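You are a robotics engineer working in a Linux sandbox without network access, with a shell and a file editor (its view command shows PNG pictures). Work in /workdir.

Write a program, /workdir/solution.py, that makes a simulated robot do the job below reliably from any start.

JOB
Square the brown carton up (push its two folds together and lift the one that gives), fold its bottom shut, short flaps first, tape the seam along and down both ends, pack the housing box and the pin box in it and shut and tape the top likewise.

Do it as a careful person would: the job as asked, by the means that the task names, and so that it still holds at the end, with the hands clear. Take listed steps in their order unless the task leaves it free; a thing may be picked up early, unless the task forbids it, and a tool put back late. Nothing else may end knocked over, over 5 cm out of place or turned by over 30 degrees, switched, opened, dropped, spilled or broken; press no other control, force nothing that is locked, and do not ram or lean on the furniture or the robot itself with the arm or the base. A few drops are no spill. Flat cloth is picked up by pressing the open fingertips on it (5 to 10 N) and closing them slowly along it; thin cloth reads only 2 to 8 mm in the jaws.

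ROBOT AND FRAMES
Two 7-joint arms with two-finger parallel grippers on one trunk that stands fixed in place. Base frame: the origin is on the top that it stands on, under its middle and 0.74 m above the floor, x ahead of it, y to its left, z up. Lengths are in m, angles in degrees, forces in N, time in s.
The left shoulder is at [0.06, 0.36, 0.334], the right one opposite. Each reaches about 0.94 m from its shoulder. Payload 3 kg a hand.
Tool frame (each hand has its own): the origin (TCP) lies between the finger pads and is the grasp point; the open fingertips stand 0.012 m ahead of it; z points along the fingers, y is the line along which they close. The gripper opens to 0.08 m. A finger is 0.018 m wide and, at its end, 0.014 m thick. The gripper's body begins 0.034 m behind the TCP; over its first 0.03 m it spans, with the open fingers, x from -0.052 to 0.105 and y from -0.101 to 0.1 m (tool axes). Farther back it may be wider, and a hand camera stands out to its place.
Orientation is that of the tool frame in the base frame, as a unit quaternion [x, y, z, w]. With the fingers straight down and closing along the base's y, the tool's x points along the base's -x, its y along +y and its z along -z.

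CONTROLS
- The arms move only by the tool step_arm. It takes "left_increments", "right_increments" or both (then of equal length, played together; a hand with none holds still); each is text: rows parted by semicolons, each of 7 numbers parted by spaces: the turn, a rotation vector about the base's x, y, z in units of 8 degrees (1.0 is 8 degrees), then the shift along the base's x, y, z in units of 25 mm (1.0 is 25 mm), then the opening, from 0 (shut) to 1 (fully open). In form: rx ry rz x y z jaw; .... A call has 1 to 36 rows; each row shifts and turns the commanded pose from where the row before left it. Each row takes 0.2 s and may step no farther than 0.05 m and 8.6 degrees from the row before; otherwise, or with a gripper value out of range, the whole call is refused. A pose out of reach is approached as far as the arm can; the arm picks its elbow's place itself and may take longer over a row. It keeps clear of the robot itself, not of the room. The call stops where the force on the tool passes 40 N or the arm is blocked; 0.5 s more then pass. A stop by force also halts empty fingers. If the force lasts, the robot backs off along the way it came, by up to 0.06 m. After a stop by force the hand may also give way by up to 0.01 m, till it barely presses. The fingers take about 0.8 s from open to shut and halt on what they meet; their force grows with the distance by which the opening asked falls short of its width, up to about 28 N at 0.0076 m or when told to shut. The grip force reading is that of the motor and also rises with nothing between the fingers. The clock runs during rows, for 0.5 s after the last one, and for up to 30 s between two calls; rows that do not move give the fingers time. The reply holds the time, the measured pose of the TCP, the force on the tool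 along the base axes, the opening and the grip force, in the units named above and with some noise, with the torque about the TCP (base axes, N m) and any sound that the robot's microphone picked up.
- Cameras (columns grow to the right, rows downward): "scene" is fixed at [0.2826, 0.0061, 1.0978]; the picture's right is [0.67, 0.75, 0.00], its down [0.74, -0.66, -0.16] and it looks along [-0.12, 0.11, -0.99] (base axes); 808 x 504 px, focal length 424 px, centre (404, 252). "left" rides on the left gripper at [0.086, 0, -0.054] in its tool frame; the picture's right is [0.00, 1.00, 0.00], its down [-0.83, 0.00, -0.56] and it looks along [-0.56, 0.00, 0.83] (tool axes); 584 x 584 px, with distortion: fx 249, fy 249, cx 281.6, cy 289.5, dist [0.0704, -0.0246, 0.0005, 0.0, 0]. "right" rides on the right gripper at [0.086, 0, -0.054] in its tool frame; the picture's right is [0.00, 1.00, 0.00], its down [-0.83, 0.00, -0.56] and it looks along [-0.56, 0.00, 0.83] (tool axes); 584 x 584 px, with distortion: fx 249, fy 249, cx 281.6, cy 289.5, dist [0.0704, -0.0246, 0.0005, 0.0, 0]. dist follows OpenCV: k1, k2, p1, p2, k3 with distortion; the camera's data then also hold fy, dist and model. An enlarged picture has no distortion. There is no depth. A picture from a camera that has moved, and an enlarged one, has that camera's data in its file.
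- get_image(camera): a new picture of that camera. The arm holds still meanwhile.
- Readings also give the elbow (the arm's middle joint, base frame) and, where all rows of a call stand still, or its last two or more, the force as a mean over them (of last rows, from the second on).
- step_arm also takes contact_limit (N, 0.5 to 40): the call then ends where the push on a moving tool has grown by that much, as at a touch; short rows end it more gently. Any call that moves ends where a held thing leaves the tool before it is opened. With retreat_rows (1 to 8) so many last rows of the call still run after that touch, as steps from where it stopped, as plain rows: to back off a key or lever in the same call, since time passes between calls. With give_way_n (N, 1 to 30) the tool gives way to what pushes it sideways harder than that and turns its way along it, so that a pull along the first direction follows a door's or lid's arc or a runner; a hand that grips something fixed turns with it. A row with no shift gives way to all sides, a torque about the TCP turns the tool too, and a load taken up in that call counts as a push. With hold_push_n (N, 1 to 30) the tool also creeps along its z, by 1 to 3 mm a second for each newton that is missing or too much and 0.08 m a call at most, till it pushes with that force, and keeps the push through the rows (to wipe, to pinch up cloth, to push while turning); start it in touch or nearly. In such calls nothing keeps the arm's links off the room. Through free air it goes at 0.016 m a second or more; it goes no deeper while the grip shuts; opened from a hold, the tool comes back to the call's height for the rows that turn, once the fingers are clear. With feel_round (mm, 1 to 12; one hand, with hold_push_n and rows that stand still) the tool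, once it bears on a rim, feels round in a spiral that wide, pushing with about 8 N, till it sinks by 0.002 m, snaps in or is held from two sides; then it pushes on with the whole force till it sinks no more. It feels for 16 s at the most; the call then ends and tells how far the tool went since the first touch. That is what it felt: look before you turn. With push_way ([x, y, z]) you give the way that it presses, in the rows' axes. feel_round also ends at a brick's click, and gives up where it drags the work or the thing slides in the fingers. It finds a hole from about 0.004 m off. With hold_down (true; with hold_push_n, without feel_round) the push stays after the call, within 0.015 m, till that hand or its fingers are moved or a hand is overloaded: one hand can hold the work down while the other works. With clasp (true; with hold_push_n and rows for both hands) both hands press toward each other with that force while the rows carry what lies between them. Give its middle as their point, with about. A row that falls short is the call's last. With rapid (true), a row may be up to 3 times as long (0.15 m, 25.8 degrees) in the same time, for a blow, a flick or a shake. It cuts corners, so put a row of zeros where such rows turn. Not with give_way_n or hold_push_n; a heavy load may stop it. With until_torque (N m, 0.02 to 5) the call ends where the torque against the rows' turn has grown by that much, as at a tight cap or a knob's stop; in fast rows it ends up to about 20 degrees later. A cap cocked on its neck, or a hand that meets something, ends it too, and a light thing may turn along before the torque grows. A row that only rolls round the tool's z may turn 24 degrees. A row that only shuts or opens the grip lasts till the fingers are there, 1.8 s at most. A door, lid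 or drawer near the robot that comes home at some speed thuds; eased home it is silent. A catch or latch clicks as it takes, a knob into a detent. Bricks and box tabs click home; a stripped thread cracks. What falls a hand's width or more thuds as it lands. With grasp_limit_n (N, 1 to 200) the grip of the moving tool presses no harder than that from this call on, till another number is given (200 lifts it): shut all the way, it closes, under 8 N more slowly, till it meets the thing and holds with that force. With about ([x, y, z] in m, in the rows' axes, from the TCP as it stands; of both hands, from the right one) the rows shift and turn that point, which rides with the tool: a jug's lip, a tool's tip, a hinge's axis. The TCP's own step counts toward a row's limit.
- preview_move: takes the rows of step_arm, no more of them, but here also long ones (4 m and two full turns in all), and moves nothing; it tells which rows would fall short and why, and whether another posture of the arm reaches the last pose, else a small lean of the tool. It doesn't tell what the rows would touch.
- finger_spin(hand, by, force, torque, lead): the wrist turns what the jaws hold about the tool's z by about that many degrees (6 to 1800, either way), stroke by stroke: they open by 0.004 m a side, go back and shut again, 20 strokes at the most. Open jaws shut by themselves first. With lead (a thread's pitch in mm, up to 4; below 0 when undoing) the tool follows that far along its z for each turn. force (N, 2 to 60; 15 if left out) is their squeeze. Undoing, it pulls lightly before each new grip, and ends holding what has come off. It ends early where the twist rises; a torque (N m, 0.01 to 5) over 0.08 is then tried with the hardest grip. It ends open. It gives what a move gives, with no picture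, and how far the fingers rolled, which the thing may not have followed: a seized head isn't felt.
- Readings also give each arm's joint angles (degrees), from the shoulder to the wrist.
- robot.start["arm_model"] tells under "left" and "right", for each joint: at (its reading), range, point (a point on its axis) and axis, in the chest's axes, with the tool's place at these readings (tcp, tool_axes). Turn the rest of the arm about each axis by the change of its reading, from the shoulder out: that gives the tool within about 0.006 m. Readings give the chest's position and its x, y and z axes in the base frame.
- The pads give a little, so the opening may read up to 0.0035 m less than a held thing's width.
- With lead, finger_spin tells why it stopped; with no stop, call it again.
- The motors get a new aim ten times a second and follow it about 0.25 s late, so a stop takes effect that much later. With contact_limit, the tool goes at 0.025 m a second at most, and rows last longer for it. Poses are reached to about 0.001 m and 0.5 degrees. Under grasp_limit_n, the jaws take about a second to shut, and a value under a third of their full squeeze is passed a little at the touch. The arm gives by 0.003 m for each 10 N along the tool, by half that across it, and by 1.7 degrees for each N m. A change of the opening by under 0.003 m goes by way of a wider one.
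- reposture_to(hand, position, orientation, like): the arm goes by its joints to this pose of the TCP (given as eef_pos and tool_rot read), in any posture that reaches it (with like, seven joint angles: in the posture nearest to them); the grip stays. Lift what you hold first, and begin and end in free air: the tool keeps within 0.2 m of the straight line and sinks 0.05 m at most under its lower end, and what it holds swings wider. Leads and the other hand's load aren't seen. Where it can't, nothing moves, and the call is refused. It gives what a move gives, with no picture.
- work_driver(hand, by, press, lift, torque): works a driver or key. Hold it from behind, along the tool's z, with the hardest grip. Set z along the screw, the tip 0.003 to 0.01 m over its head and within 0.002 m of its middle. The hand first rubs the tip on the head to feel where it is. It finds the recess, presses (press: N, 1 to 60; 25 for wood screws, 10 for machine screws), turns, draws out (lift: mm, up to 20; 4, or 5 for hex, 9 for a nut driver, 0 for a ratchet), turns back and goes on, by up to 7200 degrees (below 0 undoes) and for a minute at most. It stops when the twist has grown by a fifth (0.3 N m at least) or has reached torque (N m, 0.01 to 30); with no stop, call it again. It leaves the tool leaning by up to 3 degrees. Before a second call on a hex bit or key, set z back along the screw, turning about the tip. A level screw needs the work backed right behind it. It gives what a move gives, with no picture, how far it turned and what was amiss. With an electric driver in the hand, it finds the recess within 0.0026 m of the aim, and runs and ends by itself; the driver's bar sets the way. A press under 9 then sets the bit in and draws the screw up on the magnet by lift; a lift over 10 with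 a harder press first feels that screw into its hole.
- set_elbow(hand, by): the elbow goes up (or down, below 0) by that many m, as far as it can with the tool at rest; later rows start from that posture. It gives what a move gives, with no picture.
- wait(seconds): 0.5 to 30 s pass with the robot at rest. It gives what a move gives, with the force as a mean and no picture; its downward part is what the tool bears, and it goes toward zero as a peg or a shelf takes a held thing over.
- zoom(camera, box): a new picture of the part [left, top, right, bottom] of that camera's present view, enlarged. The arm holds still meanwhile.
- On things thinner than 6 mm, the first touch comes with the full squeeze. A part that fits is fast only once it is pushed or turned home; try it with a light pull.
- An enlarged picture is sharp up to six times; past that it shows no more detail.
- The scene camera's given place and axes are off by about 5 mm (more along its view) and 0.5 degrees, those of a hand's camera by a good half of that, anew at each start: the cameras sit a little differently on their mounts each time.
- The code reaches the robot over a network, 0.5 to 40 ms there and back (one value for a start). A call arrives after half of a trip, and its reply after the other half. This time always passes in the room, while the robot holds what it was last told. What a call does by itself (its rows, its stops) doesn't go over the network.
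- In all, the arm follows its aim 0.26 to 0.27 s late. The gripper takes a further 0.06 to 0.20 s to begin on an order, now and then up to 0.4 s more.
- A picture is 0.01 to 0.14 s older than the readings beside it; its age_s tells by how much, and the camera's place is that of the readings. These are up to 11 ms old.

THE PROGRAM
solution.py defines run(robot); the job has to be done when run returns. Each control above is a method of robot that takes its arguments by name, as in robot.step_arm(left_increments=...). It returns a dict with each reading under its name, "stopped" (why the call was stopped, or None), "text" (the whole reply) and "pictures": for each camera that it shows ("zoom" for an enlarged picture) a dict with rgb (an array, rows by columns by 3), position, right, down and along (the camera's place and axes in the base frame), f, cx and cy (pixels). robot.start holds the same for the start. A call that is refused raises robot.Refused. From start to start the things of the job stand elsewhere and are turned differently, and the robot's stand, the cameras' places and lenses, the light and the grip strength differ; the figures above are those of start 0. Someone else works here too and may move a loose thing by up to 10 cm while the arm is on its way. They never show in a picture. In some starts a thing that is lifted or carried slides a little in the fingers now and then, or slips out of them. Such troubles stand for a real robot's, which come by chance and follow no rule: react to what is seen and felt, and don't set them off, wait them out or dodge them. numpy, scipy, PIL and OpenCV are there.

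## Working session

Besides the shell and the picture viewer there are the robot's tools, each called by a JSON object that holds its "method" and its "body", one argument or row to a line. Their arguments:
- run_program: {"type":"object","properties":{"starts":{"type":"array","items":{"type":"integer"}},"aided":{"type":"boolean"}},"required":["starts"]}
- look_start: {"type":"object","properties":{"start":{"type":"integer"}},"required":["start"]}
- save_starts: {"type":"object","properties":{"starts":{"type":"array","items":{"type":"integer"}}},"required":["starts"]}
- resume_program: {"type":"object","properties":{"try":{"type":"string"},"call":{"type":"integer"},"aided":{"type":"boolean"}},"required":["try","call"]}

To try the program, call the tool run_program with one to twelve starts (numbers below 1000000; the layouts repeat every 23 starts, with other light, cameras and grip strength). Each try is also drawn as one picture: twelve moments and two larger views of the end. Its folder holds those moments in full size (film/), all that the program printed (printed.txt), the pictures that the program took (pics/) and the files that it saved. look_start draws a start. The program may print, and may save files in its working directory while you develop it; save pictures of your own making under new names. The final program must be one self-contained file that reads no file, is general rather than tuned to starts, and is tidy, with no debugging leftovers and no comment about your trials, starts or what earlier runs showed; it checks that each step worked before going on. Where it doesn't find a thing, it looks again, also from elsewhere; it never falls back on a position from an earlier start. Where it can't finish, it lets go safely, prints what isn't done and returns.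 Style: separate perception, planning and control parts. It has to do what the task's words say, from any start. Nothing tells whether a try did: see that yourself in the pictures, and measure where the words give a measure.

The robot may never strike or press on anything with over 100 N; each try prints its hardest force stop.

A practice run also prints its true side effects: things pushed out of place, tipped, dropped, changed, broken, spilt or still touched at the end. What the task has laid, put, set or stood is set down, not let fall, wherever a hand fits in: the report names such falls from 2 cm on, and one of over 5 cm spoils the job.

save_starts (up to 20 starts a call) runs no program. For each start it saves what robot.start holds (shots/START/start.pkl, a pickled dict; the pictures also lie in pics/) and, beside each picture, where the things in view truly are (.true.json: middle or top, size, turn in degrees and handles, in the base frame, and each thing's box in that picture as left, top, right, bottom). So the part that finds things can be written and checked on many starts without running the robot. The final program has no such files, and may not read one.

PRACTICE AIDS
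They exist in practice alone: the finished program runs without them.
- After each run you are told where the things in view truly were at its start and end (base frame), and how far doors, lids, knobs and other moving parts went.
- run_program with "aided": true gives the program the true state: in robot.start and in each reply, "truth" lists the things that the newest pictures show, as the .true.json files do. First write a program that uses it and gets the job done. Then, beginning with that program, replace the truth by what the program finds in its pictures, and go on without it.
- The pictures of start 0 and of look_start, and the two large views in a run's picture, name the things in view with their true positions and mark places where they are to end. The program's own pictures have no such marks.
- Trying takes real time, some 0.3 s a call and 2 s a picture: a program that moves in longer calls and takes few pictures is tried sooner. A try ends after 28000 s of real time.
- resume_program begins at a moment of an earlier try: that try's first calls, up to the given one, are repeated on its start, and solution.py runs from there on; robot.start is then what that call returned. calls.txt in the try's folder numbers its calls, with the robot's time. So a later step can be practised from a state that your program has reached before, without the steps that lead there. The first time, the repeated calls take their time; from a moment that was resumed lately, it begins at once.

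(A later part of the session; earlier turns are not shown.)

```bash
cd /workdir; cat src/b_shapes.py src/c_see.py
```

```text
# ======================================================================================
# The things' shapes: each is a list of convex solids, given by their corners
# ======================================================================================

GUN, CARTON = "tape gun", "carton"

LENGTH, WIDTH, BOARD, FLAP = 0.24, 0.17, 0.004, 0.086      # the carton, between its hinges
SHORT_HINGE, LONG_HINGE = 0.047, 0.0505                     # from the walls' middle
OPEN_END, SHUT_END = LONG_HINGE + FLAP, LONG_HINGE + BOARD
UPRIGHT_MIDDLE = SHUT_END - 0.002                           # the shut bottom gives a little
SHORT_FLAPS, LONG_FLAPS = ("+y", "-y"), ("+x", "-x")
SPRUNG, CREASED = 46, 95                                    # where a flap rests once folded level, and once pinched
FOLDED = 35                                                 # a flap bent less than this has not been down

BOX_SIZE = {"housing box": vec(0.125, 0.054, 0.03), "pin box": vec(0.085, 0.056, 0.04)}
BOX_COLOUR = {"housing box": "blue", "pin box": "green"}

LEAFLET_WIDTH, LEAFLET_HEIGHT, LEAFLET_LEAN = 0.42, 0.3, 28

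# The gun's frame: x toward its nose, z up as it lies, the origin at half its thickness.
GUN_HALF_THICKNESS = 0.029
ROLLER, ROLLER_RADIUS = vec(0.1415, -0.049, 0), 0.012
ROLL, ROLL_RADIUS = vec(0.0375, 0.011, 0), 0.0535
HANDLE = cuboid((-0.152, -0.026, -0.015), (-0.018, -0.004, 0.015))
GUN_SPHERES = np.array([[x, -0.015, 0, 0.02] for x in (-0.135, -0.1, -0.07)]
                       + [[*ROLL + 0.028 * vec(cos(a), sin(a), 0), 0.031] for a in range(0, 360, 60)]
                       + [[0.1, -0.03, 0, 0.03], [*ROLLER, 0.025]])


def tube_section(opening):
    """Hinges (y, z) of the carton on its long wall: near fold, foot, far fold, shoulder."""
    rise = WIDTH * vec(cos(opening), sin(opening))
    near, foot = vec(-LENGTH / 2, BOARD), vec(LENGTH / 2, BOARD)
    return np.array([near, foot, foot + rise, near + rise])


def tube_shape(opening, side):
    """The carton on its long wall, with the fold that gives on the given side."""
    hinges, slant = tube_section(opening), vec(sin(opening), -cos(opening)) / 4
    outward = BOARD * np.array([(0, -1), slant, (0, 1), -slant])
    corners = np.vstack([hinges + outward, np.roll(hinges, -1, 0) + outward])
    return [np.array([[x, side * y, z] for x in (-OPEN_END, OPEN_END) for y, z in corners])]


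@dataclass
class Carton:
    """The carton on end. Its seam runs along its y, and `bends` are those of the upper flaps."""
    x: float
    y: float
    yaw: float
    middle: float                        # height of the walls' middle
    shear: float = 0.0
    bends: dict = field(default_factory=lambda: dict.fromkeys(SHORT_FLAPS + LONG_FLAPS, 0.0))

    @property
    def frame(self):
        return flat_pose(self.x, self.y, self.yaw)

    @property
    def top(self):
        return self.middle + SHUT_END

    @property
    def shut(self):
        return replace(self, bends=dict.fromkeys(self.bends, 90.0))

    def hinge(self, flap):
        """A flap's hinge in the carton's frame: x runs along it, y points into the carton."""
        sign, across = (1 if flap[0] == "+" else -1), turn(Z, self.shear) @ X
        if flap in SHORT_FLAPS:
            return pose(sign * Y * LENGTH / 2 + Z * (self.middle + SHORT_HINGE), axes(Z, -sign * across))
        return pose(sign * across * WIDTH / 2 + Z * (self.middle + LONG_HINGE), axes(Z, sign * Y))

    def boards(self):
        """The four walls, then the four upper flaps: each as a frame and its corners in that frame."""
        walls, flaps = [], []
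        for flap, bend in self.bends.items():
            hinge = self.frame @ self.hinge(flap)
            half = (WIDTH if flap in SHORT_FLAPS else LENGTH) / 2
            walls.append((hinge, cuboid((-half, -BOARD, -hinge[2, 3]), (half, 0, 0))))
            flaps.append((hinge @ pose(rotation=turn(X, -bend)), cuboid((0.002 - half, -BOARD, 0), (half - 0.002, 0, FLAP))))
        return walls + flaps

    def shape(self):
        solids = [carry_points(*board) for board in self.boards()]
        return [np.vstack(solids[:4])] + solids[4:]


def box_shape(size):
    return [cuboid(size * (-0.5, -0.5, 0), size * (0.5, 0.5, 1))]


def gun_shape():
    rim = [ROLL + ROLL_RADIUS * vec(cos(a), sin(a), 0) + Z * z for a in range(0, 360, 15) for z in (-0.024, 0.024)]
    return [HANDLE, np.array(rim)]
# ======================================================================================
# Perception
# ======================================================================================

# Colour: hue range (degrees, in the plane of log red/green and log blue/green), least tint,
# and whether its patches are convex.
COLOURS = {"brown": (-72, -35, 0.26, False), "red": (-25, 15, 0.33, False), "gun": (-68, 15, 0.22, False),
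           "green": (170, 225, 0.2, True), "blue": (90, 135, 0.24, True)}


def tint_of(rgb):
    """Each pixel's colour as a complex number, with the picture's grey at zero."""
    light = np.log(cv2.GaussianBlur(rgb.astype(np.float32), (0, 0), 0.8) + 6)
    tint = light[..., 0] - light[..., 1] + 1j * (light[..., 2] - light[..., 1])
    pale = tint[(rgb[..., 1] > 50) & (rgb.max(-1) < 245) & (np.abs(tint + 0.07j) < 0.22)]
    if len(pale) < 500:
        return tint
    grey = np.median(pale.real) + 1j * np.percentile(pale.imag, 75)
    return tint - pale[np.argsort(np.abs(pale - grey))[:len(pale) // 3]].mean()


class View:
    """A picture, its camera, and the spheres of the robot that may hide things in it."""

    def __init__(self, picture, blockers, correction=np.eye(4)):
        self.rgb = np.asarray(picture["rgb"])
        self.tint = tint_of(self.rgb)
        self.frame = pose(picture["position"], np.column_stack([picture[k] for k in ("right", "down", "along")])) @ correction
        self.focal = vec(picture["f"], picture.get("fy", picture["f"]))
        self.centre = vec(picture["cx"], picture["cy"])
        self.lens = picture.get("dist", (0, 0, 0, 0, 0))
        self.blockers = blockers
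        self._masks, self._distances = {}, {}

    def _plane(self, points):
        local = (points - self.frame[:3, 3]) @ self.frame[:3, :3]
        return local[..., :2] / np.maximum(local[..., 2:], 1e-3)

    def pixels(self, points):
        plane = self._plane(points)
        r2 = np.minimum((plane ** 2).sum(-1, keepdims=True), 3.0)
        k1, k2, p1, p2, k3 = self.lens
        skew = vec(p2, p1)
        plane = plane * (1 + r2 * (k1 + r2 * (k2 + r2 * k3)) + 2 * (plane @ skew)[..., None]) + r2 * skew
        return self.centre + self.focal * plane

    def read(self, image, points):
        """An image's values where the points appear."""
        columns, rows = np.moveaxis(self.pixels(points), -1, 0)
        return map_coordinates(image, [rows, columns], order=1, mode="nearest")

    def framed(self, points):
        pixels = self.pixels(points)
        return np.all((pixels > 4) & (pixels < vec(*self.rgb.shape[1::-1]) - 5), -1)

    def shows(self, points):
        """Which of the points lie in the picture with no part of the robot before them."""
        rays, centres = points - self.frame[:3, 3], self.blockers[:, :3] - self.frame[:3, 3]
        nearest = np.clip(rays @ centres.T / (rays ** 2).sum(1)[:, None], 0, 1)
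        misses = np.linalg.norm(rays[:, None] * nearest[..., None] - centres, axis=-1) > self.blockers[:, 3]
        return self.framed(points) & misses.all(1)

    def mask(self, colour):
        if colour not in self._masks:
            low, high, least, convex = COLOURS[colour]
            hue = (np.degrees(np.angle(self.tint)) - low) % 360
            raw = ((hue < high - low) & (np.abs(self.tint) > least)).astype(np.uint8)
            raw = cv2.morphologyEx(raw, cv2.MORPH_CLOSE, np.ones((5, 5), np.uint8))
            filled = np.zeros_like(raw)
            for contour in cv2.findContours(raw, cv2.RETR_EXTERNAL, cv2.CHAIN_APPROX_SIMPLE)[0]:
                if cv2.contourArea(contour) > 20:
                    cv2.fillPoly(filled, [cv2.convexHull(contour) if convex else contour], 1)
            self._masks[colour] = filled
        return self._masks[colour]

    def edge_distance(self, colour, points):
        """How many pixels the points lie outside the colour's patches (negative inside)."""
        if colour not in self._distances:
            mask = self.mask(colour)
            inside, outside = (cv2.distanceTransform(m, cv2.DIST_L2, cv2.DIST_MASK_PRECISE) for m in (mask, 1 - mask))
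            signed = np.clip(np.where(mask > 0, 0.5 - inside, outside - 0.5), -500, 500)
            self._distances[colour] = cv2.GaussianBlur(signed, (0, 0), 1.0)
        return self.read(self._distances[colour], points)

    def outline(self, solids):
        """Points on the solids' common outline, as weights of their corners."""
        flat = [(self._plane(solid) * self.focal).astype(np.float32) for solid in solids]
        rings = [cv2.convexHull(points, returnPoints=False)[:, 0] for points in flat]
        firsts = np.cumsum([0] + [len(solid) for solid in solids])
        weights = []
        for solid, points, ring, first in zip(solids, flat, rings, firsts):
            others = [p[r] for p, r in zip(flat, rings) if p is not points]
            for a, b in zip(ring, np.roll(ring, -1)):
                edge = points[b] - points[a]
                outward = vec(edge[1], -edge[0]) / (np.linalg.norm(edge) + 1e-9)
                count = int(min(np.linalg.norm(edge) / 5, 50) + 0.5)
                for part in (np.arange(count) + 0.5) / max(count, 1):
                    probe = self._plane(solid[a] * (1 - part) + solid[b] * part) * self.focal + 2.5 * outward
                    if all(cv2.pointPolygonTest(other, tuple(probe), False) < 0 for other in others):
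                        weights.append(np.zeros(firsts[-1]))
                        weights[-1][[first + a, first + b]] = 1 - part, part
        return np.reshape(weights, (-1, firsts[-1]))

    def patches(self, colour, height, least_area):
        """The colour's patches, taken to lie at a height: corners (x, y) of each, largest first."""
        cell = 0.004
        grid = np.stack([*np.mgrid[-0.3:0.8:cell, -0.95:0.95:cell]], -1)
        points = np.dstack([grid, np.full(grid.shape[:2], height)])
        top_view = (self.read(self.mask(colour), points) * self.framed(points)).astype(np.uint8)
        contours = cv2.findContours(top_view, cv2.RETR_EXTERNAL, cv2.CHAIN_APPROX_SIMPLE)[0]
        large = [c for c in contours if cv2.contourArea(c) * cell ** 2 > least_area]
        return [grid[c[:, 0, 1], c[:, 0, 0]].astype(np.float32) for c in sorted(large, key=cv2.contourArea)[::-1]]


@dataclass
class Match:
    values: np.ndarray
    agreement: float                     # share of the visible outline that lies on the colour's edge
    visible: float                       # share of the outline that is in view
    stray: float = 1.0                   # share of the visible outline that lies far from that edge
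    size: np.ndarray = None              # of a box, as it lies

    def good(self, agreement=0.7, visible=0.6):
        return self.agreement >= agreement and self.visible >= visible


def fit(views, colour, shape_of, guess, spread, reach=20):
    """Lays a shape's outline on the edge of a colour, by robust Gauss-Newton steps.

    shape_of(values, view) gives the solids, and `spread` tells how far each value may be
    from its guess. Edges farther than about `reach` pixels don't draw the outline.
    """
    guess, spread = np.array(guess, float), np.array(spread, float)
    values = guess.copy()
    for scale in np.r_[np.geomspace(reach, 1.2, 12), 1.2, 1.2]:
        chosen, total = [], 0
        for view in views:
            solids = shape_of(values, view)
            weights = view.outline(solids)
            chosen.append(weights[view.shows(weights @ np.vstack(solids))])
            total += len(weights)

        def misses(trial):
            return np.concatenate([view.edge_distance(colour, weights @ np.vstack(shape_of(trial, view)))
                                   for view, weights in zip(views, chosen)])

        now = misses(values)
        if len(now) < 12:
            return Match(values, 0.0, 0.0)
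        slopes = np.column_stack([(misses(values + 0.01 * step) - now) / 0.01 for step in np.diag(spread)])
        now = now - np.clip(np.median(now), 0, 2)        # blur makes a colour's patch a little small
        trust = 1 / (scale * 1.5 * (1 + (now / scale / 1.5) ** 2)) ** 2
        values = values - spread * np.linalg.solve(slopes.T @ (slopes * trust[:, None]) + np.eye(len(guess)),
                                                   slopes.T @ (trust * now) + (values - guess) / spread)
    return Match(values, np.mean(np.abs(now) < 2.5), len(now) / total, np.mean(np.abs(now) > 8))


def rectangle_of(patch):
    """Middle (x, y) of a patch and the direction of its long side."""
    (x, y), (a, b), angle = cv2.minAreaRect(patch)
    return vec(x, y, angle if a > b else angle + 90)


def placed(frame, solids):
    return [carry_points(frame, solid) for solid in solids]


def fit_on_table(view, colour, solids, guesses, height=0.0):
    """The best match (x, y, yaw) of a rigid shape, tried from each guess."""
    def shape_of(values, _):
        return placed(moved(flat_pose(*values), Z * height), solids)
    matches = [fit([view], colour, shape_of, guess, (0.04, 0.04, 20)) for guess in guesses]
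    return max(matches, key=lambda m: m.agreement * min(m.visible, 0.5), default=Match(np.zeros(3), 0.0, 0.0))


def find_box(view, colour, size, floor=0.0):
    patches = view.patches(colour, floor + size[2], 0.3 * size[0] * size[1])[:3]
    return replace(fit_on_table(view, colour, box_shape(size), [rectangle_of(patch) for patch in patches], floor), size=size)


def find_gun(view):
    """Takes each red patch for the roll's hub and swings the handle round it."""
    along_handle = np.linspace(HANDLE.mean(0) - X * 0.06, HANDLE.mean(0) + X * 0.06, 12)
    guesses = []
    for patch in view.patches("red", 2 * GUN_HALF_THICKNESS, 0.0015)[:4]:
        hub = rectangle_of(patch)[:2]
        trials = [vec(*(hub - (turn(Z, yaw) @ ROLL)[:2]), yaw) for yaw in range(0, 360, 4)]
        hits = [view.read(view.mask("red"), carry_points(flat_pose(*t), along_handle) + Z * 0.04).mean() for t in trials]
        if max(hits) > 0.3:
            guesses.append(trials[np.argmax(hits)])
    return fit_on_table(view, "gun", gun_shape(), guesses, GUN_HALF_THICKNESS)


def find_flat_carton(view):
    """The flat carton's middle, and the yaw at which its length runs along y."""
    guesses = []
    for patch in view.patches("brown", 2 * BOARD, 0.04)[:2]:
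        x, y, yaw = rectangle_of(patch)
        guesses += [(x, y + shift, wrap(yaw, 90)) for shift in (0, -0.05, 0.05)]
    return fit_on_table(view, "brown", placed(pose(-Y * WIDTH / 2), tube_shape(2, LEFT)), guesses)


def giving_side(view, frame):
    """The side of the fold that gives: the slits in the flat carton's upper layer lie off it."""
    def darkest(side):
        band = np.array([[(x, -side * (LENGTH - WIDTH) / 2 + dy, 3 * BOARD) for dy in np.arange(-0.014, 0.015, 0.001)]
                         for x in np.r_[0.065:0.125:0.01, -0.125:-0.065:0.01]])
        band = carry_points(frame, band)
        shades = view.read(view.rgb[..., 0], band[view.shows(band[:, 14])]).astype(float)
        return np.median(shades.min(1) / (np.median(shades, 1) + 1)) if len(shades) else 1.0
    return min((LEFT, RIGHT), key=darkest)


def find_leaflet(views):
    """Sweeps a leaning sheet through the views till its small brown drawings coincide.

    Returns the sheet's frame and the span along it in which it may stand, or None.
    """
    def drawings(view):
        _, labels, stats, _ = cv2.connectedComponentsWithStats(view.mask("brown"))
        return (stats[:, cv2.CC_STAT_AREA] < 3000)[labels].astype(np.uint8)

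    def shared(frame):
        points = carry_points(frame, sheet)
        return sheet[np.all([view.read(mask, points) * view.framed(points) for view, mask in zip(views, masks)], 0), 1]

    masks = [drawings(view) for view in views]
    sheet = np.array([(0, y, z) for y in np.arange(-0.5, 0.5, 0.008) for z in np.arange(0.03, 0.26, 0.012)])
    frames = [flat_pose(x, 0, yaw) @ pose(rotation=turn(Y, LEAFLET_LEAN))
              for x in np.arange(0.3, 0.6, 0.006) for yaw in range(-24, 25, 2)]
    frame = max(frames, key=lambda f: len(shared(f)))
    found = shared(frame)
    if len(found) < 60:
        return None
    first, last = np.percentile(found, (3, 97))
    return frame, last + 0.02 - LEAFLET_WIDTH, first - 0.02 + LEAFLET_WIDTH


def brown_shifts(view, place):
    """Shifts that lead from a place to itself and to the middle of each large brown patch at its height."""
    return [np.zeros(2)] + [rectangle_of(patch)[:2] - place[:2] for patch in view.patches("brown", place[2], 0.02)[:2]]


def first_good(matches):
    """The first of the matches that leaves no doubt, or else the best one."""
    seen = []
    for match in matches:
        if match.good(0.85):
            return match
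        seen.append(match)
    return max(seen, key=lambda match: match.agreement * min(match.visible, 0.6))


def fit_tube(view, frame, side, opening):
    """The carton on its long wall, near a frame: values x, y, yaw and how far it is open."""
    def shape_of(values, _):
        return placed(flat_pose(*values[:3]), tube_shape(values[3], side))
    middle = carry_points(frame, tube_shape(opening, side)[0].mean(0))
    return first_good(fit([view], "brown", shape_of, (*frame[:2, 3] + shift, yaw_of(frame), guess), (0.04, 0.04, 15, 10), 40)
                      for shift in brown_shifts(view, middle) for guess in dict.fromkeys((opening, 2, 20, 50, 90)))


def fit_carton(view, guess, doubts=()):
    """The standing carton near a guess, and how well it matches. `doubts` are flaps that may be bent otherwise."""
    def carton_of(values):
        return Carton(*values[:3], guess.middle, values[3], dict(zip(guess.bends, values[4:])))

    def match_with(shift, bends):
        return fit([view], "brown", lambda values, _: carton_of(values).shape(),
                   [*vec(guess.x, guess.y) + shift, guess.yaw, guess.shear, *bends.values()],
                   [0.04, 0.04, 15, 3 if max(bends.values()) > 80 else 10, *(6 if 10 < b < 80 else 1 for b in bends.values())], 40)

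    states = [guess.bends] + [{**guess.bends, flap: bend} for flap in doubts
                              for bend in ((0, 22, SPRUNG) if flap in LONG_FLAPS else (0, SPRUNG)) if abs(bend - guess.bends[flap]) > 12]
    if doubts == LONG_FLAPS:
        states += [{**guess.bends, **dict.fromkeys(doubts, bend)} for bend in (SPRUNG, 90)]
    match = first_good(max((match_with(shift, bends) for bends in states), key=lambda m: m.agreement - 2 * m.stray)
                       for shift in brown_shifts(view, vec(guess.x, guess.y, guess.top)))
    return carton_of(match.values), match


def camera_correction(view, seen, true):
    """The shift and tilt of a camera, in its own frame, which share the move of a place from `seen` to `true`."""
    seen, true = carry_points(np.linalg.inv(view.frame), [seen, true])
    half = (true - seen) / 2
    return pose(half, turn(np.cross(seen, half) / (seen @ seen), np.degrees(1)))


def handle_width(view):
    """The share of a hand's picture that the held gun's handle fills, half way up. It tells how the gun is tipped."""
    rows = len(view.rgb)
    return view.mask("red")[rows // 5:rows // 2].mean()


def tape_share(view, carton, places, across):
    """The share of places on the carton whose colour differs from the bare board on both sides."""
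    points = carry_points(carton.frame, [[vec(*place) + X * x for x in (-across, 0, across)] for place in places])
    points = points[view.shows(points.reshape(-1, 3)).reshape(-1, 3).all(1)]
    if len(points) < len(places) / 2:
        return 0.0
    tint = view.read(cv2.blur(view.tint.real, (5, 5)), points) + 1j * view.read(cv2.blur(view.tint.imag, (5, 5)), points)
    return np.mean(np.abs(tint[:, ::2] - tint[:, 1:2]).min(1) > 0.065)


def seam_taped(view, carton):
    return tape_share(view, carton, [(0, y, carton.top) for y in np.linspace(-0.105, 0.105, 15)], 0.05) > 0.9


def end_taped(view, carton, end):
    places = [(0, end * (LENGTH / 2 + BOARD), carton.top - depth) for depth in np.linspace(0.018, 0.045, 10)]
    return tape_share(view, carton, places, 0.05) > 0.75
```

```bash
cd /workdir; cat src/d_plan.py src/e_ways.py
```

```text
# ======================================================================================
# Planning: room to move
# ======================================================================================

ARM_GAP = 0.022                          # the robot keeps its arms this far apart
FOOT_GAP = 0.016                         # and this far from their feet, though not what they hold
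SHOULDER_GAP, BULGE_GAP = 0.012, 0.028   # and a wrist, and the forearm's bulge, this far from the shoulder
FINE = (0.008, 2.5)                      # shift and turn between the poses at which a way is tried


@dataclass
class Block:
    """A box that the arms keep clear of."""
    frame: np.ndarray
    half: np.ndarray

    @classmethod
    def around(cls, frame, points):
        low, high = np.min(points, 0), np.max(points, 0)
        return cls(frame @ pose((low + high) / 2), (high - low) / 2)

    def gaps(self, centres, radii):
        beyond = np.abs((centres - self.frame[:3, 3]) @ self.frame[:3, :3]) - self.half
        return np.linalg.norm(np.maximum(beyond, 0), axis=-1) + np.minimum(beyond.max(-1), 0) - radii


def sphere_gap(centres, radii, others, other_radii):
    squares = ((centres ** 2).sum(-1)[..., None] + (others ** 2).sum(-1)[..., None, :]
               - 2 * centres @ others.swapaxes(-1, -2))
    return (np.sqrt(np.maximum(squares, 0)) - radii[:, None] - other_radii).min((-1, -2))


@dataclass
class Room:
    """Where the arms are, what they hold and what stands about."""
    joints: dict
    loads: dict = field(default_factory=lambda: {LEFT: NO_LOAD, RIGHT: NO_LOAD})
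    blocks: dict = field(default_factory=dict)

    def with_arm(self, arm, joints):
        """The same room with an arm in another posture, or in several at once."""
        return replace(self, joints={**self.joints, arm: joints})

    def blockers(self, camera):
        """Spheres (x, y, z, radius) of all that may stand in a camera's view."""
        spheres = [BASE_SPHERES + (0, 0, 0, FOOT_GAP), POST_SPHERES[POST_SPHERES[:, 2] < 0.9]]
        for arm, joints in self.joints.items():
            own = np.column_stack(arm_spheres(arm, joints, self.loads[arm]))
            spheres.append(np.delete(own, [HAND + 5, HAND + 6], 0) if camera == arm else own)
        return np.vstack(spheres) + (0, 0, 0, 0.006)

    def clearance(self, arm, joints, touch=()):
        """The least gap in each posture. The hand and its load may touch what `touch` names."""
        centres, radii = arm_spheres(arm, joints, self.loads[arm])

        def part(first, last=None):
            return centres[..., first:last, :], radii[first:last]

        def limbs(name):
            return part(0, HAND if name in touch else None)

        low, low_radii = limbs("table")
        index = np.arange(len(radii))
        foot_margin = FOOT_GAP * (index < LOAD)
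        shoulder_margin = np.where(index <= WRIST, BULGE_GAP, SHOULDER_GAP) * (index < LOAD)
        other, other_radii = arm_spheres(-arm, np.atleast_2d(self.joints[-arm]), self.loads[-arm])
        other_radii = np.tile(other_radii + ARM_GAP * (np.arange(len(other_radii)) < LOAD), len(other))
        gaps = [(low[..., 2] - low_radii).min(-1),
                sphere_gap(*part(2), POST_SPHERES[:, :3], POST_SPHERES[:, 3]),
                sphere_gap(centres[..., 5:, :], (radii + foot_margin)[5:], BASE_SPHERES[:, :3], BASE_SPHERES[:, 3]),
                sphere_gap(centres[..., 10:, :], (radii + shoulder_margin)[10:], *part(0, 5)),
                sphere_gap(*part(HAND), *part(FORE, WRIST)),
                sphere_gap(centres, radii - ARM_GAP * (index >= LOAD), other.reshape(-1, 3), other_radii)]
        gaps += [block.gaps(*limbs(name)).min(-1) for name, blocks in self.blocks.items() for block in blocks]
        return np.min(gaps, 0)


@dataclass
class Option:
    """One way, followed from one posture. A score of 1 is roomy, below 0 it cannot be done."""
    score: float
    way: list
    path: np.ndarray


def options(room, arm, way, touch=(), starts=None, spacing=12):
    """Rates a way for every posture that it can begin in."""
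    if starts is None:
        starts = postures(arm, way[0], spacing)
        starts = starts[room.clearance(arm, starts, touch) > -0.005] if len(starts) else starts
    if not len(starts):
        return []
    paths, errors = follow(arm, starts, subdivide(way, *FINE))
    samples = paths[:, ::-3]
    dexterity = np.linalg.svd(Chain(samples).jacobian(), compute_uv=False)[..., -1].min(1)
    scores = np.min([joint_margin(paths).min(1) / 16, room.clearance(arm, samples, touch).min(1) / 0.03,
                     (dexterity - 0.005) / 0.025, 1.5 - errors / 0.004], 0)
    return sorted((Option(score, way, path) for score, path in zip(scores, paths)), key=lambda o: -o.score)


def best_score(room, arm, ways, touch):
    return max((option.score for way in ways for option in options(room, arm, way, touch)), default=-1)


def ranked(room, arm, found):
    """Workable options, the roomy ones that begin near the present posture first."""
    def merit(option):
        return min(option.score, 0.9) - 0.0008 * np.abs(option.path[0] - room.joints[arm]).sum()
    return sorted((option for option in found if option.score > 0), key=merit, reverse=True)


def paired(room, ways, touch):
    """The best option of each arm's ways, which both go together till the shorter one ends, or None."""
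    legs = min(len(choice[0]) for choice in ways.values())
    common = {arm: len(subdivide(choice[0][:legs], *FINE)) for arm, choice in ways.items()}

    def score(pair):
        left, right = (pair[arm].path[common[arm] - 1::-10] for arm in (LEFT, RIGHT))
        gaps = room.with_arm(RIGHT, right).clearance(LEFT, left, touch)
        return min(0.9, gaps.min() / 0.03, *(option.score for option in pair.values()))

    found = [ranked(room, arm, [option for way in choice for option in
                                options(room.with_arm(-arm, REST), arm, way, touch, spacing=8)])[:8]
             for arm, choice in ways.items()]
    best = max((dict(zip(ways, pair)) for pair in itertools.product(*found)), key=score, default=None)
    return best if best and score(best) > 0 else None


def route(room, arm, goal, seed=0):
    """Postures that lead to the goal in straight joint moves, with all the room there is, or None."""
    for margin in (0.03, 0.018, 0.01, 0.005):
        if path := _grow_trees(room, arm, goal, margin, np.random.default_rng(seed)):
            return path
    return None


def _grow_trees(room, arm, goal, margin, random):
    """Grows a random tree from each end till they see each other, and cuts the path's corners."""
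    ends = np.array([room.joints[arm], goal])
    end_gaps = room.clearance(arm, ends) - 0.003

    def free_part(a, b):
        """The postures on the line from a to b, as far as they are clear, and whether that is all."""
        line = np.linspace(a, b, int(np.abs(a - b).max() / 2.5) + 2)
        away = np.maximum(np.abs(line[:, None] - ends).max(-1) - 4, 0)
        clear = room.clearance(arm, line) >= np.minimum(margin, (end_gaps + 0.0008 * away).min(1))
        return (line, True) if clear.all() else (line[:max(clear.argmin() - 1, 0)], False)

    def extend(tree, lure):
        branch = tree[np.linalg.norm(np.array([branch[-1] for branch in tree]) - lure, axis=1).argmin()]
        line, whole = free_part(branch[-1], lure)
        if len(line) < 2:
            return None, False
        tree.append(branch + [line[-1]])
        return tree[-1], whole

    if free_part(*ends)[1]:
        return [goal]
    trees = [[[ends[0]]], [[ends[1]]]]
    for i in range(1200):
        own, other = trees[i % 2], trees[1 - i % 2]
        lure = own[random.integers(len(own))][-1] + random.normal(0, random.uniform(5, 35), 7)
        branch, _ = extend(own, np.clip(lure, JOINT_LOW + 5, JOINT_HIGH - 5))
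        reply, met = extend(other, branch[-1]) if branch else (None, False)
        if met:
            path = (branch + reply[-2::-1])[::-1 if i % 2 else 1]
            for _ in range(80):
                first, last = np.sort(random.integers(0, len(path), 2))
                if last > first + 1 and free_part(path[first], path[last])[1]:
                    path = path[:first + 1] + path[last:]
            return path[1:]
    return None
# ======================================================================================
# Planning: the ways of the tool
# ======================================================================================

OFF_CENTRE = 0.026                       # the hand with its camera is centred this far from the tool
HOVER = 0.016                            # from this height on, a held thing is lowered by feel
CREASE_JAWS = 0.07
TAIL = 0.047                             # the tape runs this far down the ends


def hand_down(place, camera_side):
    return pose(place, axes(-Z, camera_side))


def raised(tool, height):
    return moved(tool, Z * height)


def box_ways(frame, size, goal, height, narrow=False):
    """Ways to take a box by its long sides and set it on a goal: look, grip, lift, bring, lower, leave.

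    Where it is `narrow`, it is the hand with its camera that is centred on the goal. Deep down
    there, the box is set on one edge, so that the wrist stays over the flaps.
    """
    ways, grip = [], hand_down((0.04 - size[0] / 2, 0, size[2] - 0.006), X)
    tilts = (8, -8) if narrow and goal[2, 3] < 0.02 else (0,)
    for flip, goal_flip, tilt in itertools.product((0, 180), (0, 180), tilts):
        pick, tilted = frame @ flat_pose(0, 0, flip) @ grip, pose(Z * size[1] / 2 * sin(abs(tilt)), turn(X, tilt))
        put = goal @ tilted @ flat_pose(0, 0, goal_flip) @ (hand_down((-OFF_CENTRE, 0, grip[2, 3]), X) if narrow else grip)
        over = raised(put, height - goal[2, 3])
        ways.append([raised(pick, 0.14), pick, raised(pick, height), over, put, raised(over, 0.03)])
    return ways


def drag_way(press, frames, lift=0.07):
    """The tool comes down on a thing at `press` (in the thing's frame) and takes it through the frames."""
    tools = [frame @ press for frame in frames]
    return [raised(tools[0], lift), *tools, raised(tools[-1], lift)]


def align_ways(arm, side, frames):
    """One of two shut hands on the flat carton. They take it through the frames and don't turn themselves."""
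    spots = [carry_points(frame, vec(0.04, arm * 0.15 - side * 0.03, 0))[:2] for frame in frames]
    return [drag_way(press_pose(0, 0, 3 * BOARD, yaw), [pose((*spot, 0)) for spot in spots]) for yaw in (90, 270)]


def slid(opening):
    """The tube is slid toward the middle of the table while its far fold rises."""
    return Y * 0.06 * np.clip((opening - 30) / 50, 0, 1)


def stop_pose(opening, squeeze):
    """The hand that backs the near fold, in the frame of a tube whose far fold is on the left.

    It draws back as the wall beside it rises, till its body bears on that wall.
    """
    height = 0.014 + 0.03 * np.clip((opening - 55) / 30, 0, 1)
    back = FINGER_HALF_WIDTH
    if opening > 30:
        back = max(back, 0.052 + (BOARD - (height + 0.03) * cos(opening)) / sin(opening))
    return hand_down(vec(0.02, -LENGTH / 2 - back + squeeze, height) + slid(opening), -Y)


def lift_pose(opening, squeeze):
    """The shut hand that lifts the far fold, in the same frame. It swings round as the fold rises."""
    lean, swing = 33, 80 * np.clip((opening - 15) / 65, 0, 1)
    to_wrist = X * cos(swing) - Y * sin(swing)
    rotation = axes(-to_wrist * sin(lean) - Z * cos(lean), -to_wrist)
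    y, z = tube_section(opening)[2] + (BOARD * sin(opening) - squeeze - 0.002 * cos(opening), 0.002)
    beside = 0.012 * cos(swing) + FINGER_HALF_WIDTH / cos(lean) * sin(swing)
    place = vec(0.046 - 0.014 * cos(swing) + 0.016 * sin(swing), y + beside, max(z, 0.0136))
    return pose(place - rotation[:, 2] * 0.004 + slid(opening), rotation)


def clasp_pose(arm, centre, roll, lean, lean_to=0, gap=0.0):
    """Shut fingertips on an end wall, opposite `centre` (a pose).

    The wrist leans off the wall's normal, forward (`lean_to` 0) or upward (90). At roll 0
    the camera is on top, and a positive roll brings the carton's front end up.
    """
    toward = vec(cos(lean_to), 0, sin(lean_to))
    rotation = turn(np.cross(toward, Y), lean) @ axes(Y, Z) @ turn(Z, -roll)
    normal = rotation[1]
    corner = (FINGER_HALF_WIDTH * abs(normal[0]) + FINGER_THICKNESS * abs(normal[1])) / normal[2]
    place = -Y * (LENGTH / 2 + BOARD + gap) - rotation[:, 2] * (FINGER_TIP + corner)
    return centre @ mirrored(pose(place, rotation), -arm)


def on_flap(radius, bend):
    """A point of a flap's outer face, in its hinge's frame."""
    return turn(X, -bend) @ vec(0, -BOARD, radius)


def edge_ways(carton, flap, bends):
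    """The shut fingertips ride on the flap's free edge and lead it round its hinge.

    The hand fits between the upright long flaps only lengthwise and beside their middle.
    """
    hinge = carton.frame @ carton.hinge(flap)
    if flap in SHORT_FLAPS:
        hands = [hand_down(-camera * OFF_CENTRE - Y * 0.005, camera) for camera in (X, -X)]
    else:
        hands = [hand_down(X * along - Y * 0.003, -Y) for along in (0, 0.04, -0.04)]
    lag = Y * 0.004 / 90 * (flap in LONG_FLAPS)
    return [[hinge @ moved(hand, on_flap(FLAP, bend) + Z * FINGER_TIP - lag * bend) for bend in bends] for hand in hands]


def crease_ways(carton, flap):
    """One open finger takes a sprung short flap down inside, while the other passes outside."""
    hinge = carton.frame @ carton.hinge(flap)
    points = [on_flap(0.062, bend) - Y * (CREASE_JAWS / 2 + FINGER_THICKNESS) for bend in range(40, 91, 10)]
    points += [on_flap(0.048, bend) - Y * CREASE_JAWS / 2 for bend in (102, 114, 126, 138)]
    return [[hinge @ hand_down(point - camera * OFF_CENTRE + Z * FINGER_TIP, camera) for point in points]
            for camera in (X, -X)]


def press_pose(x, y, top, yaw, lean=0, lean_to=Y):
    """Fingertips on a thing's top, the camera `yaw` from +y, the wrist leaning toward `lean_to`."""
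    rotation = turn(np.cross(Z, lean_to), lean) @ turn(Z, yaw) @ axes(-Z, Y)
    corner = np.abs(rotation[2, :2]) @ (FINGER_HALF_WIDTH, FINGER_THICKNESS)
    return pose(vec(x, y, top + corner) - rotation[:, 2] * FINGER_TIP, rotation)


def hold_spots():
    """Distance from the seam and height over the top of a spot near a long flap's edge, as that is shut."""
    spots = [on_flap(0.072, bend) for bend in np.linspace(SPRUNG, 90, 10)]
    return [(WIDTH / 2 - spot[1], spot[2] - BOARD) for spot in spots]


def hold_ways(carton):
    """Open fingers astride the seam take a spot of each long flap down. The spots lie `stagger` before and behind y.

    With its camera underneath (0), the hand can't lean as far as with the camera on top.
    """
    ways = []
    hands = [(0, 0, 0), (0, 0, 180), (0.007, 15, 0), (0.007, 15, 180), (0.007, 25, 0), (0.016, 25, 0), (0.016, 30, 180)]
    for (stagger, lean, camera), y in itertools.product(hands, (-0.025, -0.05, -0.075)):
        skews = [(np.degrees(np.arctan2(stagger, aside)), height) for aside, height in hold_spots()]
        way = [carton.frame @ press_pose(0, y, carton.top + height, skew + camera, lean, turn(Z, skew) @ Y) for skew, height in skews]
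        ways.append([raised(way[-1], 0.09), raised(way[0], 0.02), *way])
    return ways


def backstop_ways(carton):
    """Open fingers come down from high up on the taped end of the carton, behind the gun."""
    presses = [carton.frame @ press_pose(x, y, carton.top, yaw, lean, -X) for x, y in ((-0.04, 0.04), (-0.015, 0.07))
               for yaw, lean in ((0, 0), (180, 0), (90, 20), (270, 20), (270, 30))]
    return [[moved(press, start), press] for press in presses for start in ((0, 0, 0.2), (-0.035, 0, 0.2), (0, -0.05, 0.2))]


def gun_grip(lean=9):
    """The tool in the gun's frame: on the handle next to the roll, leaning toward its butt."""
    return pose((-0.034, -0.015, 0.001), axes(vec(sin(lean), 0, -cos(lean)), -X))


def gun_way(frame):
    """Down to the lying gun's handle."""
    pick = raised(frame, GUN_HALF_THICKNESS) @ gun_grip()
    return [raised(pick, 0.045), pick]


def gun_pose(y, z, slope):
    """The upright gun in the carton's frame: its roller at (y, z), its handle `slope` up from +y."""
    rotation = axes(X, -Y * cos(slope) - Z * sin(slope))
    return pose(vec(0, y, z) - rotation @ ROLLER, rotation)


def tape_legs(carton, grip):
    """The tool's way for each leg of a run of tape, from the +y end to the -y end."""
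    def leg(*stations):
        stations = np.array(stations, float) + (0, carton.top, 0)
        fine = [stations[0]]
        for start, end in zip(stations, stations[1:]):
            fine += list(np.linspace(start, end, int(abs(end[2] - start[2]) / 3) + 2)[1:])
        return [carton.frame @ gun_pose(*station) @ grip for station in fine]

    edge, r = LENGTH / 2 + BOARD, ROLLER_RADIUS
    wall = edge + r
    return {"near": leg((wall + 0.02, -TAIL, 47), (wall + 0.008, -TAIL, 47)),
            "up": leg((wall, -TAIL, 47), (wall, -0.02, 47), (wall, 0, 54)),
            "over": leg((wall, 0, 54), (wall, r, 57), (edge + 0.004, r + 0.006, 60), (edge - 0.003, r + 0.006, 62)),
            "lock": leg((edge - 0.003, r, 62), (edge - 0.03, r, 66)),
            "along": leg((edge - 0.03, r, 66), (0.02 - edge, r, 136)),
            "end": leg((0.02 - edge, r, 136), (0.007 - edge, r, 137)),
            "round": leg((0.007 - edge, r, 137), (-edge, r + 0.005, 138), (-wall, r, 140), (-wall - 0.004, -0.004, 141)),
            "down": leg((-wall, -0.004, 141), (-wall, -TAIL, 141)),
            "cut": leg((-wall, -TAIL, 141), (-wall, -TAIL, 133), (-wall - 0.004, -TAIL, 125)),
            "away": leg((-wall - 0.004, -TAIL, 125), (-wall - 0.025, -TAIL + 0.01, 125))}


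def gun_load(grip):
    return np.c_[carry_points(np.linalg.inv(grip), GUN_SPHERES[:, :3]), GUN_SPHERES[:, 3]]


@dataclass
class TapePlan:
    gun: Option
    holder: Option
    backstop: Option

    @property
    def score(self):
        scores = [min(option.score, 1) for option in (self.gun, self.holder, self.backstop)]
        return min(scores) + 0.05 * np.mean(scores)


def plan_taping(room, arm, carton, grip):
    """Postures for the gun's arm, and for the other one as it holds the carton at each end, or None."""
    legs = tape_legs(carton, grip)
    room = Room({**room.joints, -arm: REST}, {arm: gun_load(grip), -arm: NO_LOAD},
                {**room.blocks, CARTON: [Block.around(*board) for board in carton.shut.boards()]})
    way = sum(legs.values(), [])
    counts = np.cumsum([len(subdivide(leg, *FINE)) - 1 for leg in legs.values()])
    locked, at_end = (counts[list(legs).index(name)] for name in ("lock", "along"))

    guns = [gun for gun in options(room, arm, way, (CARTON,), spacing=4) if gun.score > 0]
    if not guns:
        return None
    holders, backstops = ([option for way in ways for option in options(room, -arm, way, (CARTON,)) if option.score > 0]
                          for ways in (hold_ways(carton), backstop_ways(carton)))

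    def beside(helpers, gun_path):
        def scores(joints):
            return np.minimum(room.with_arm(arm, gun_path[::-6]).clearance(-arm, joints, (CARTON,)) / 0.03, 1)

        at_work = np.minimum(scores(np.array([helper.path[-1] for helper in helpers])), [helper.score for helper in helpers])
        return max((replace(helpers[i], score=min(at_work[i], scores(np.linspace(*helpers[i].path[[0, -1]], 8)).min()))
                    for i in np.argsort(-at_work, kind="stable")[:40]), key=lambda helper: helper.score)

    plans = [TapePlan(gun, beside(holders, gun.path[:locked + 3]), beside(backstops, gun.path[at_end:]))
             for gun in guns[:8] if holders and backstops]
    return max(plans, key=lambda plan: plan.score, default=None)
```

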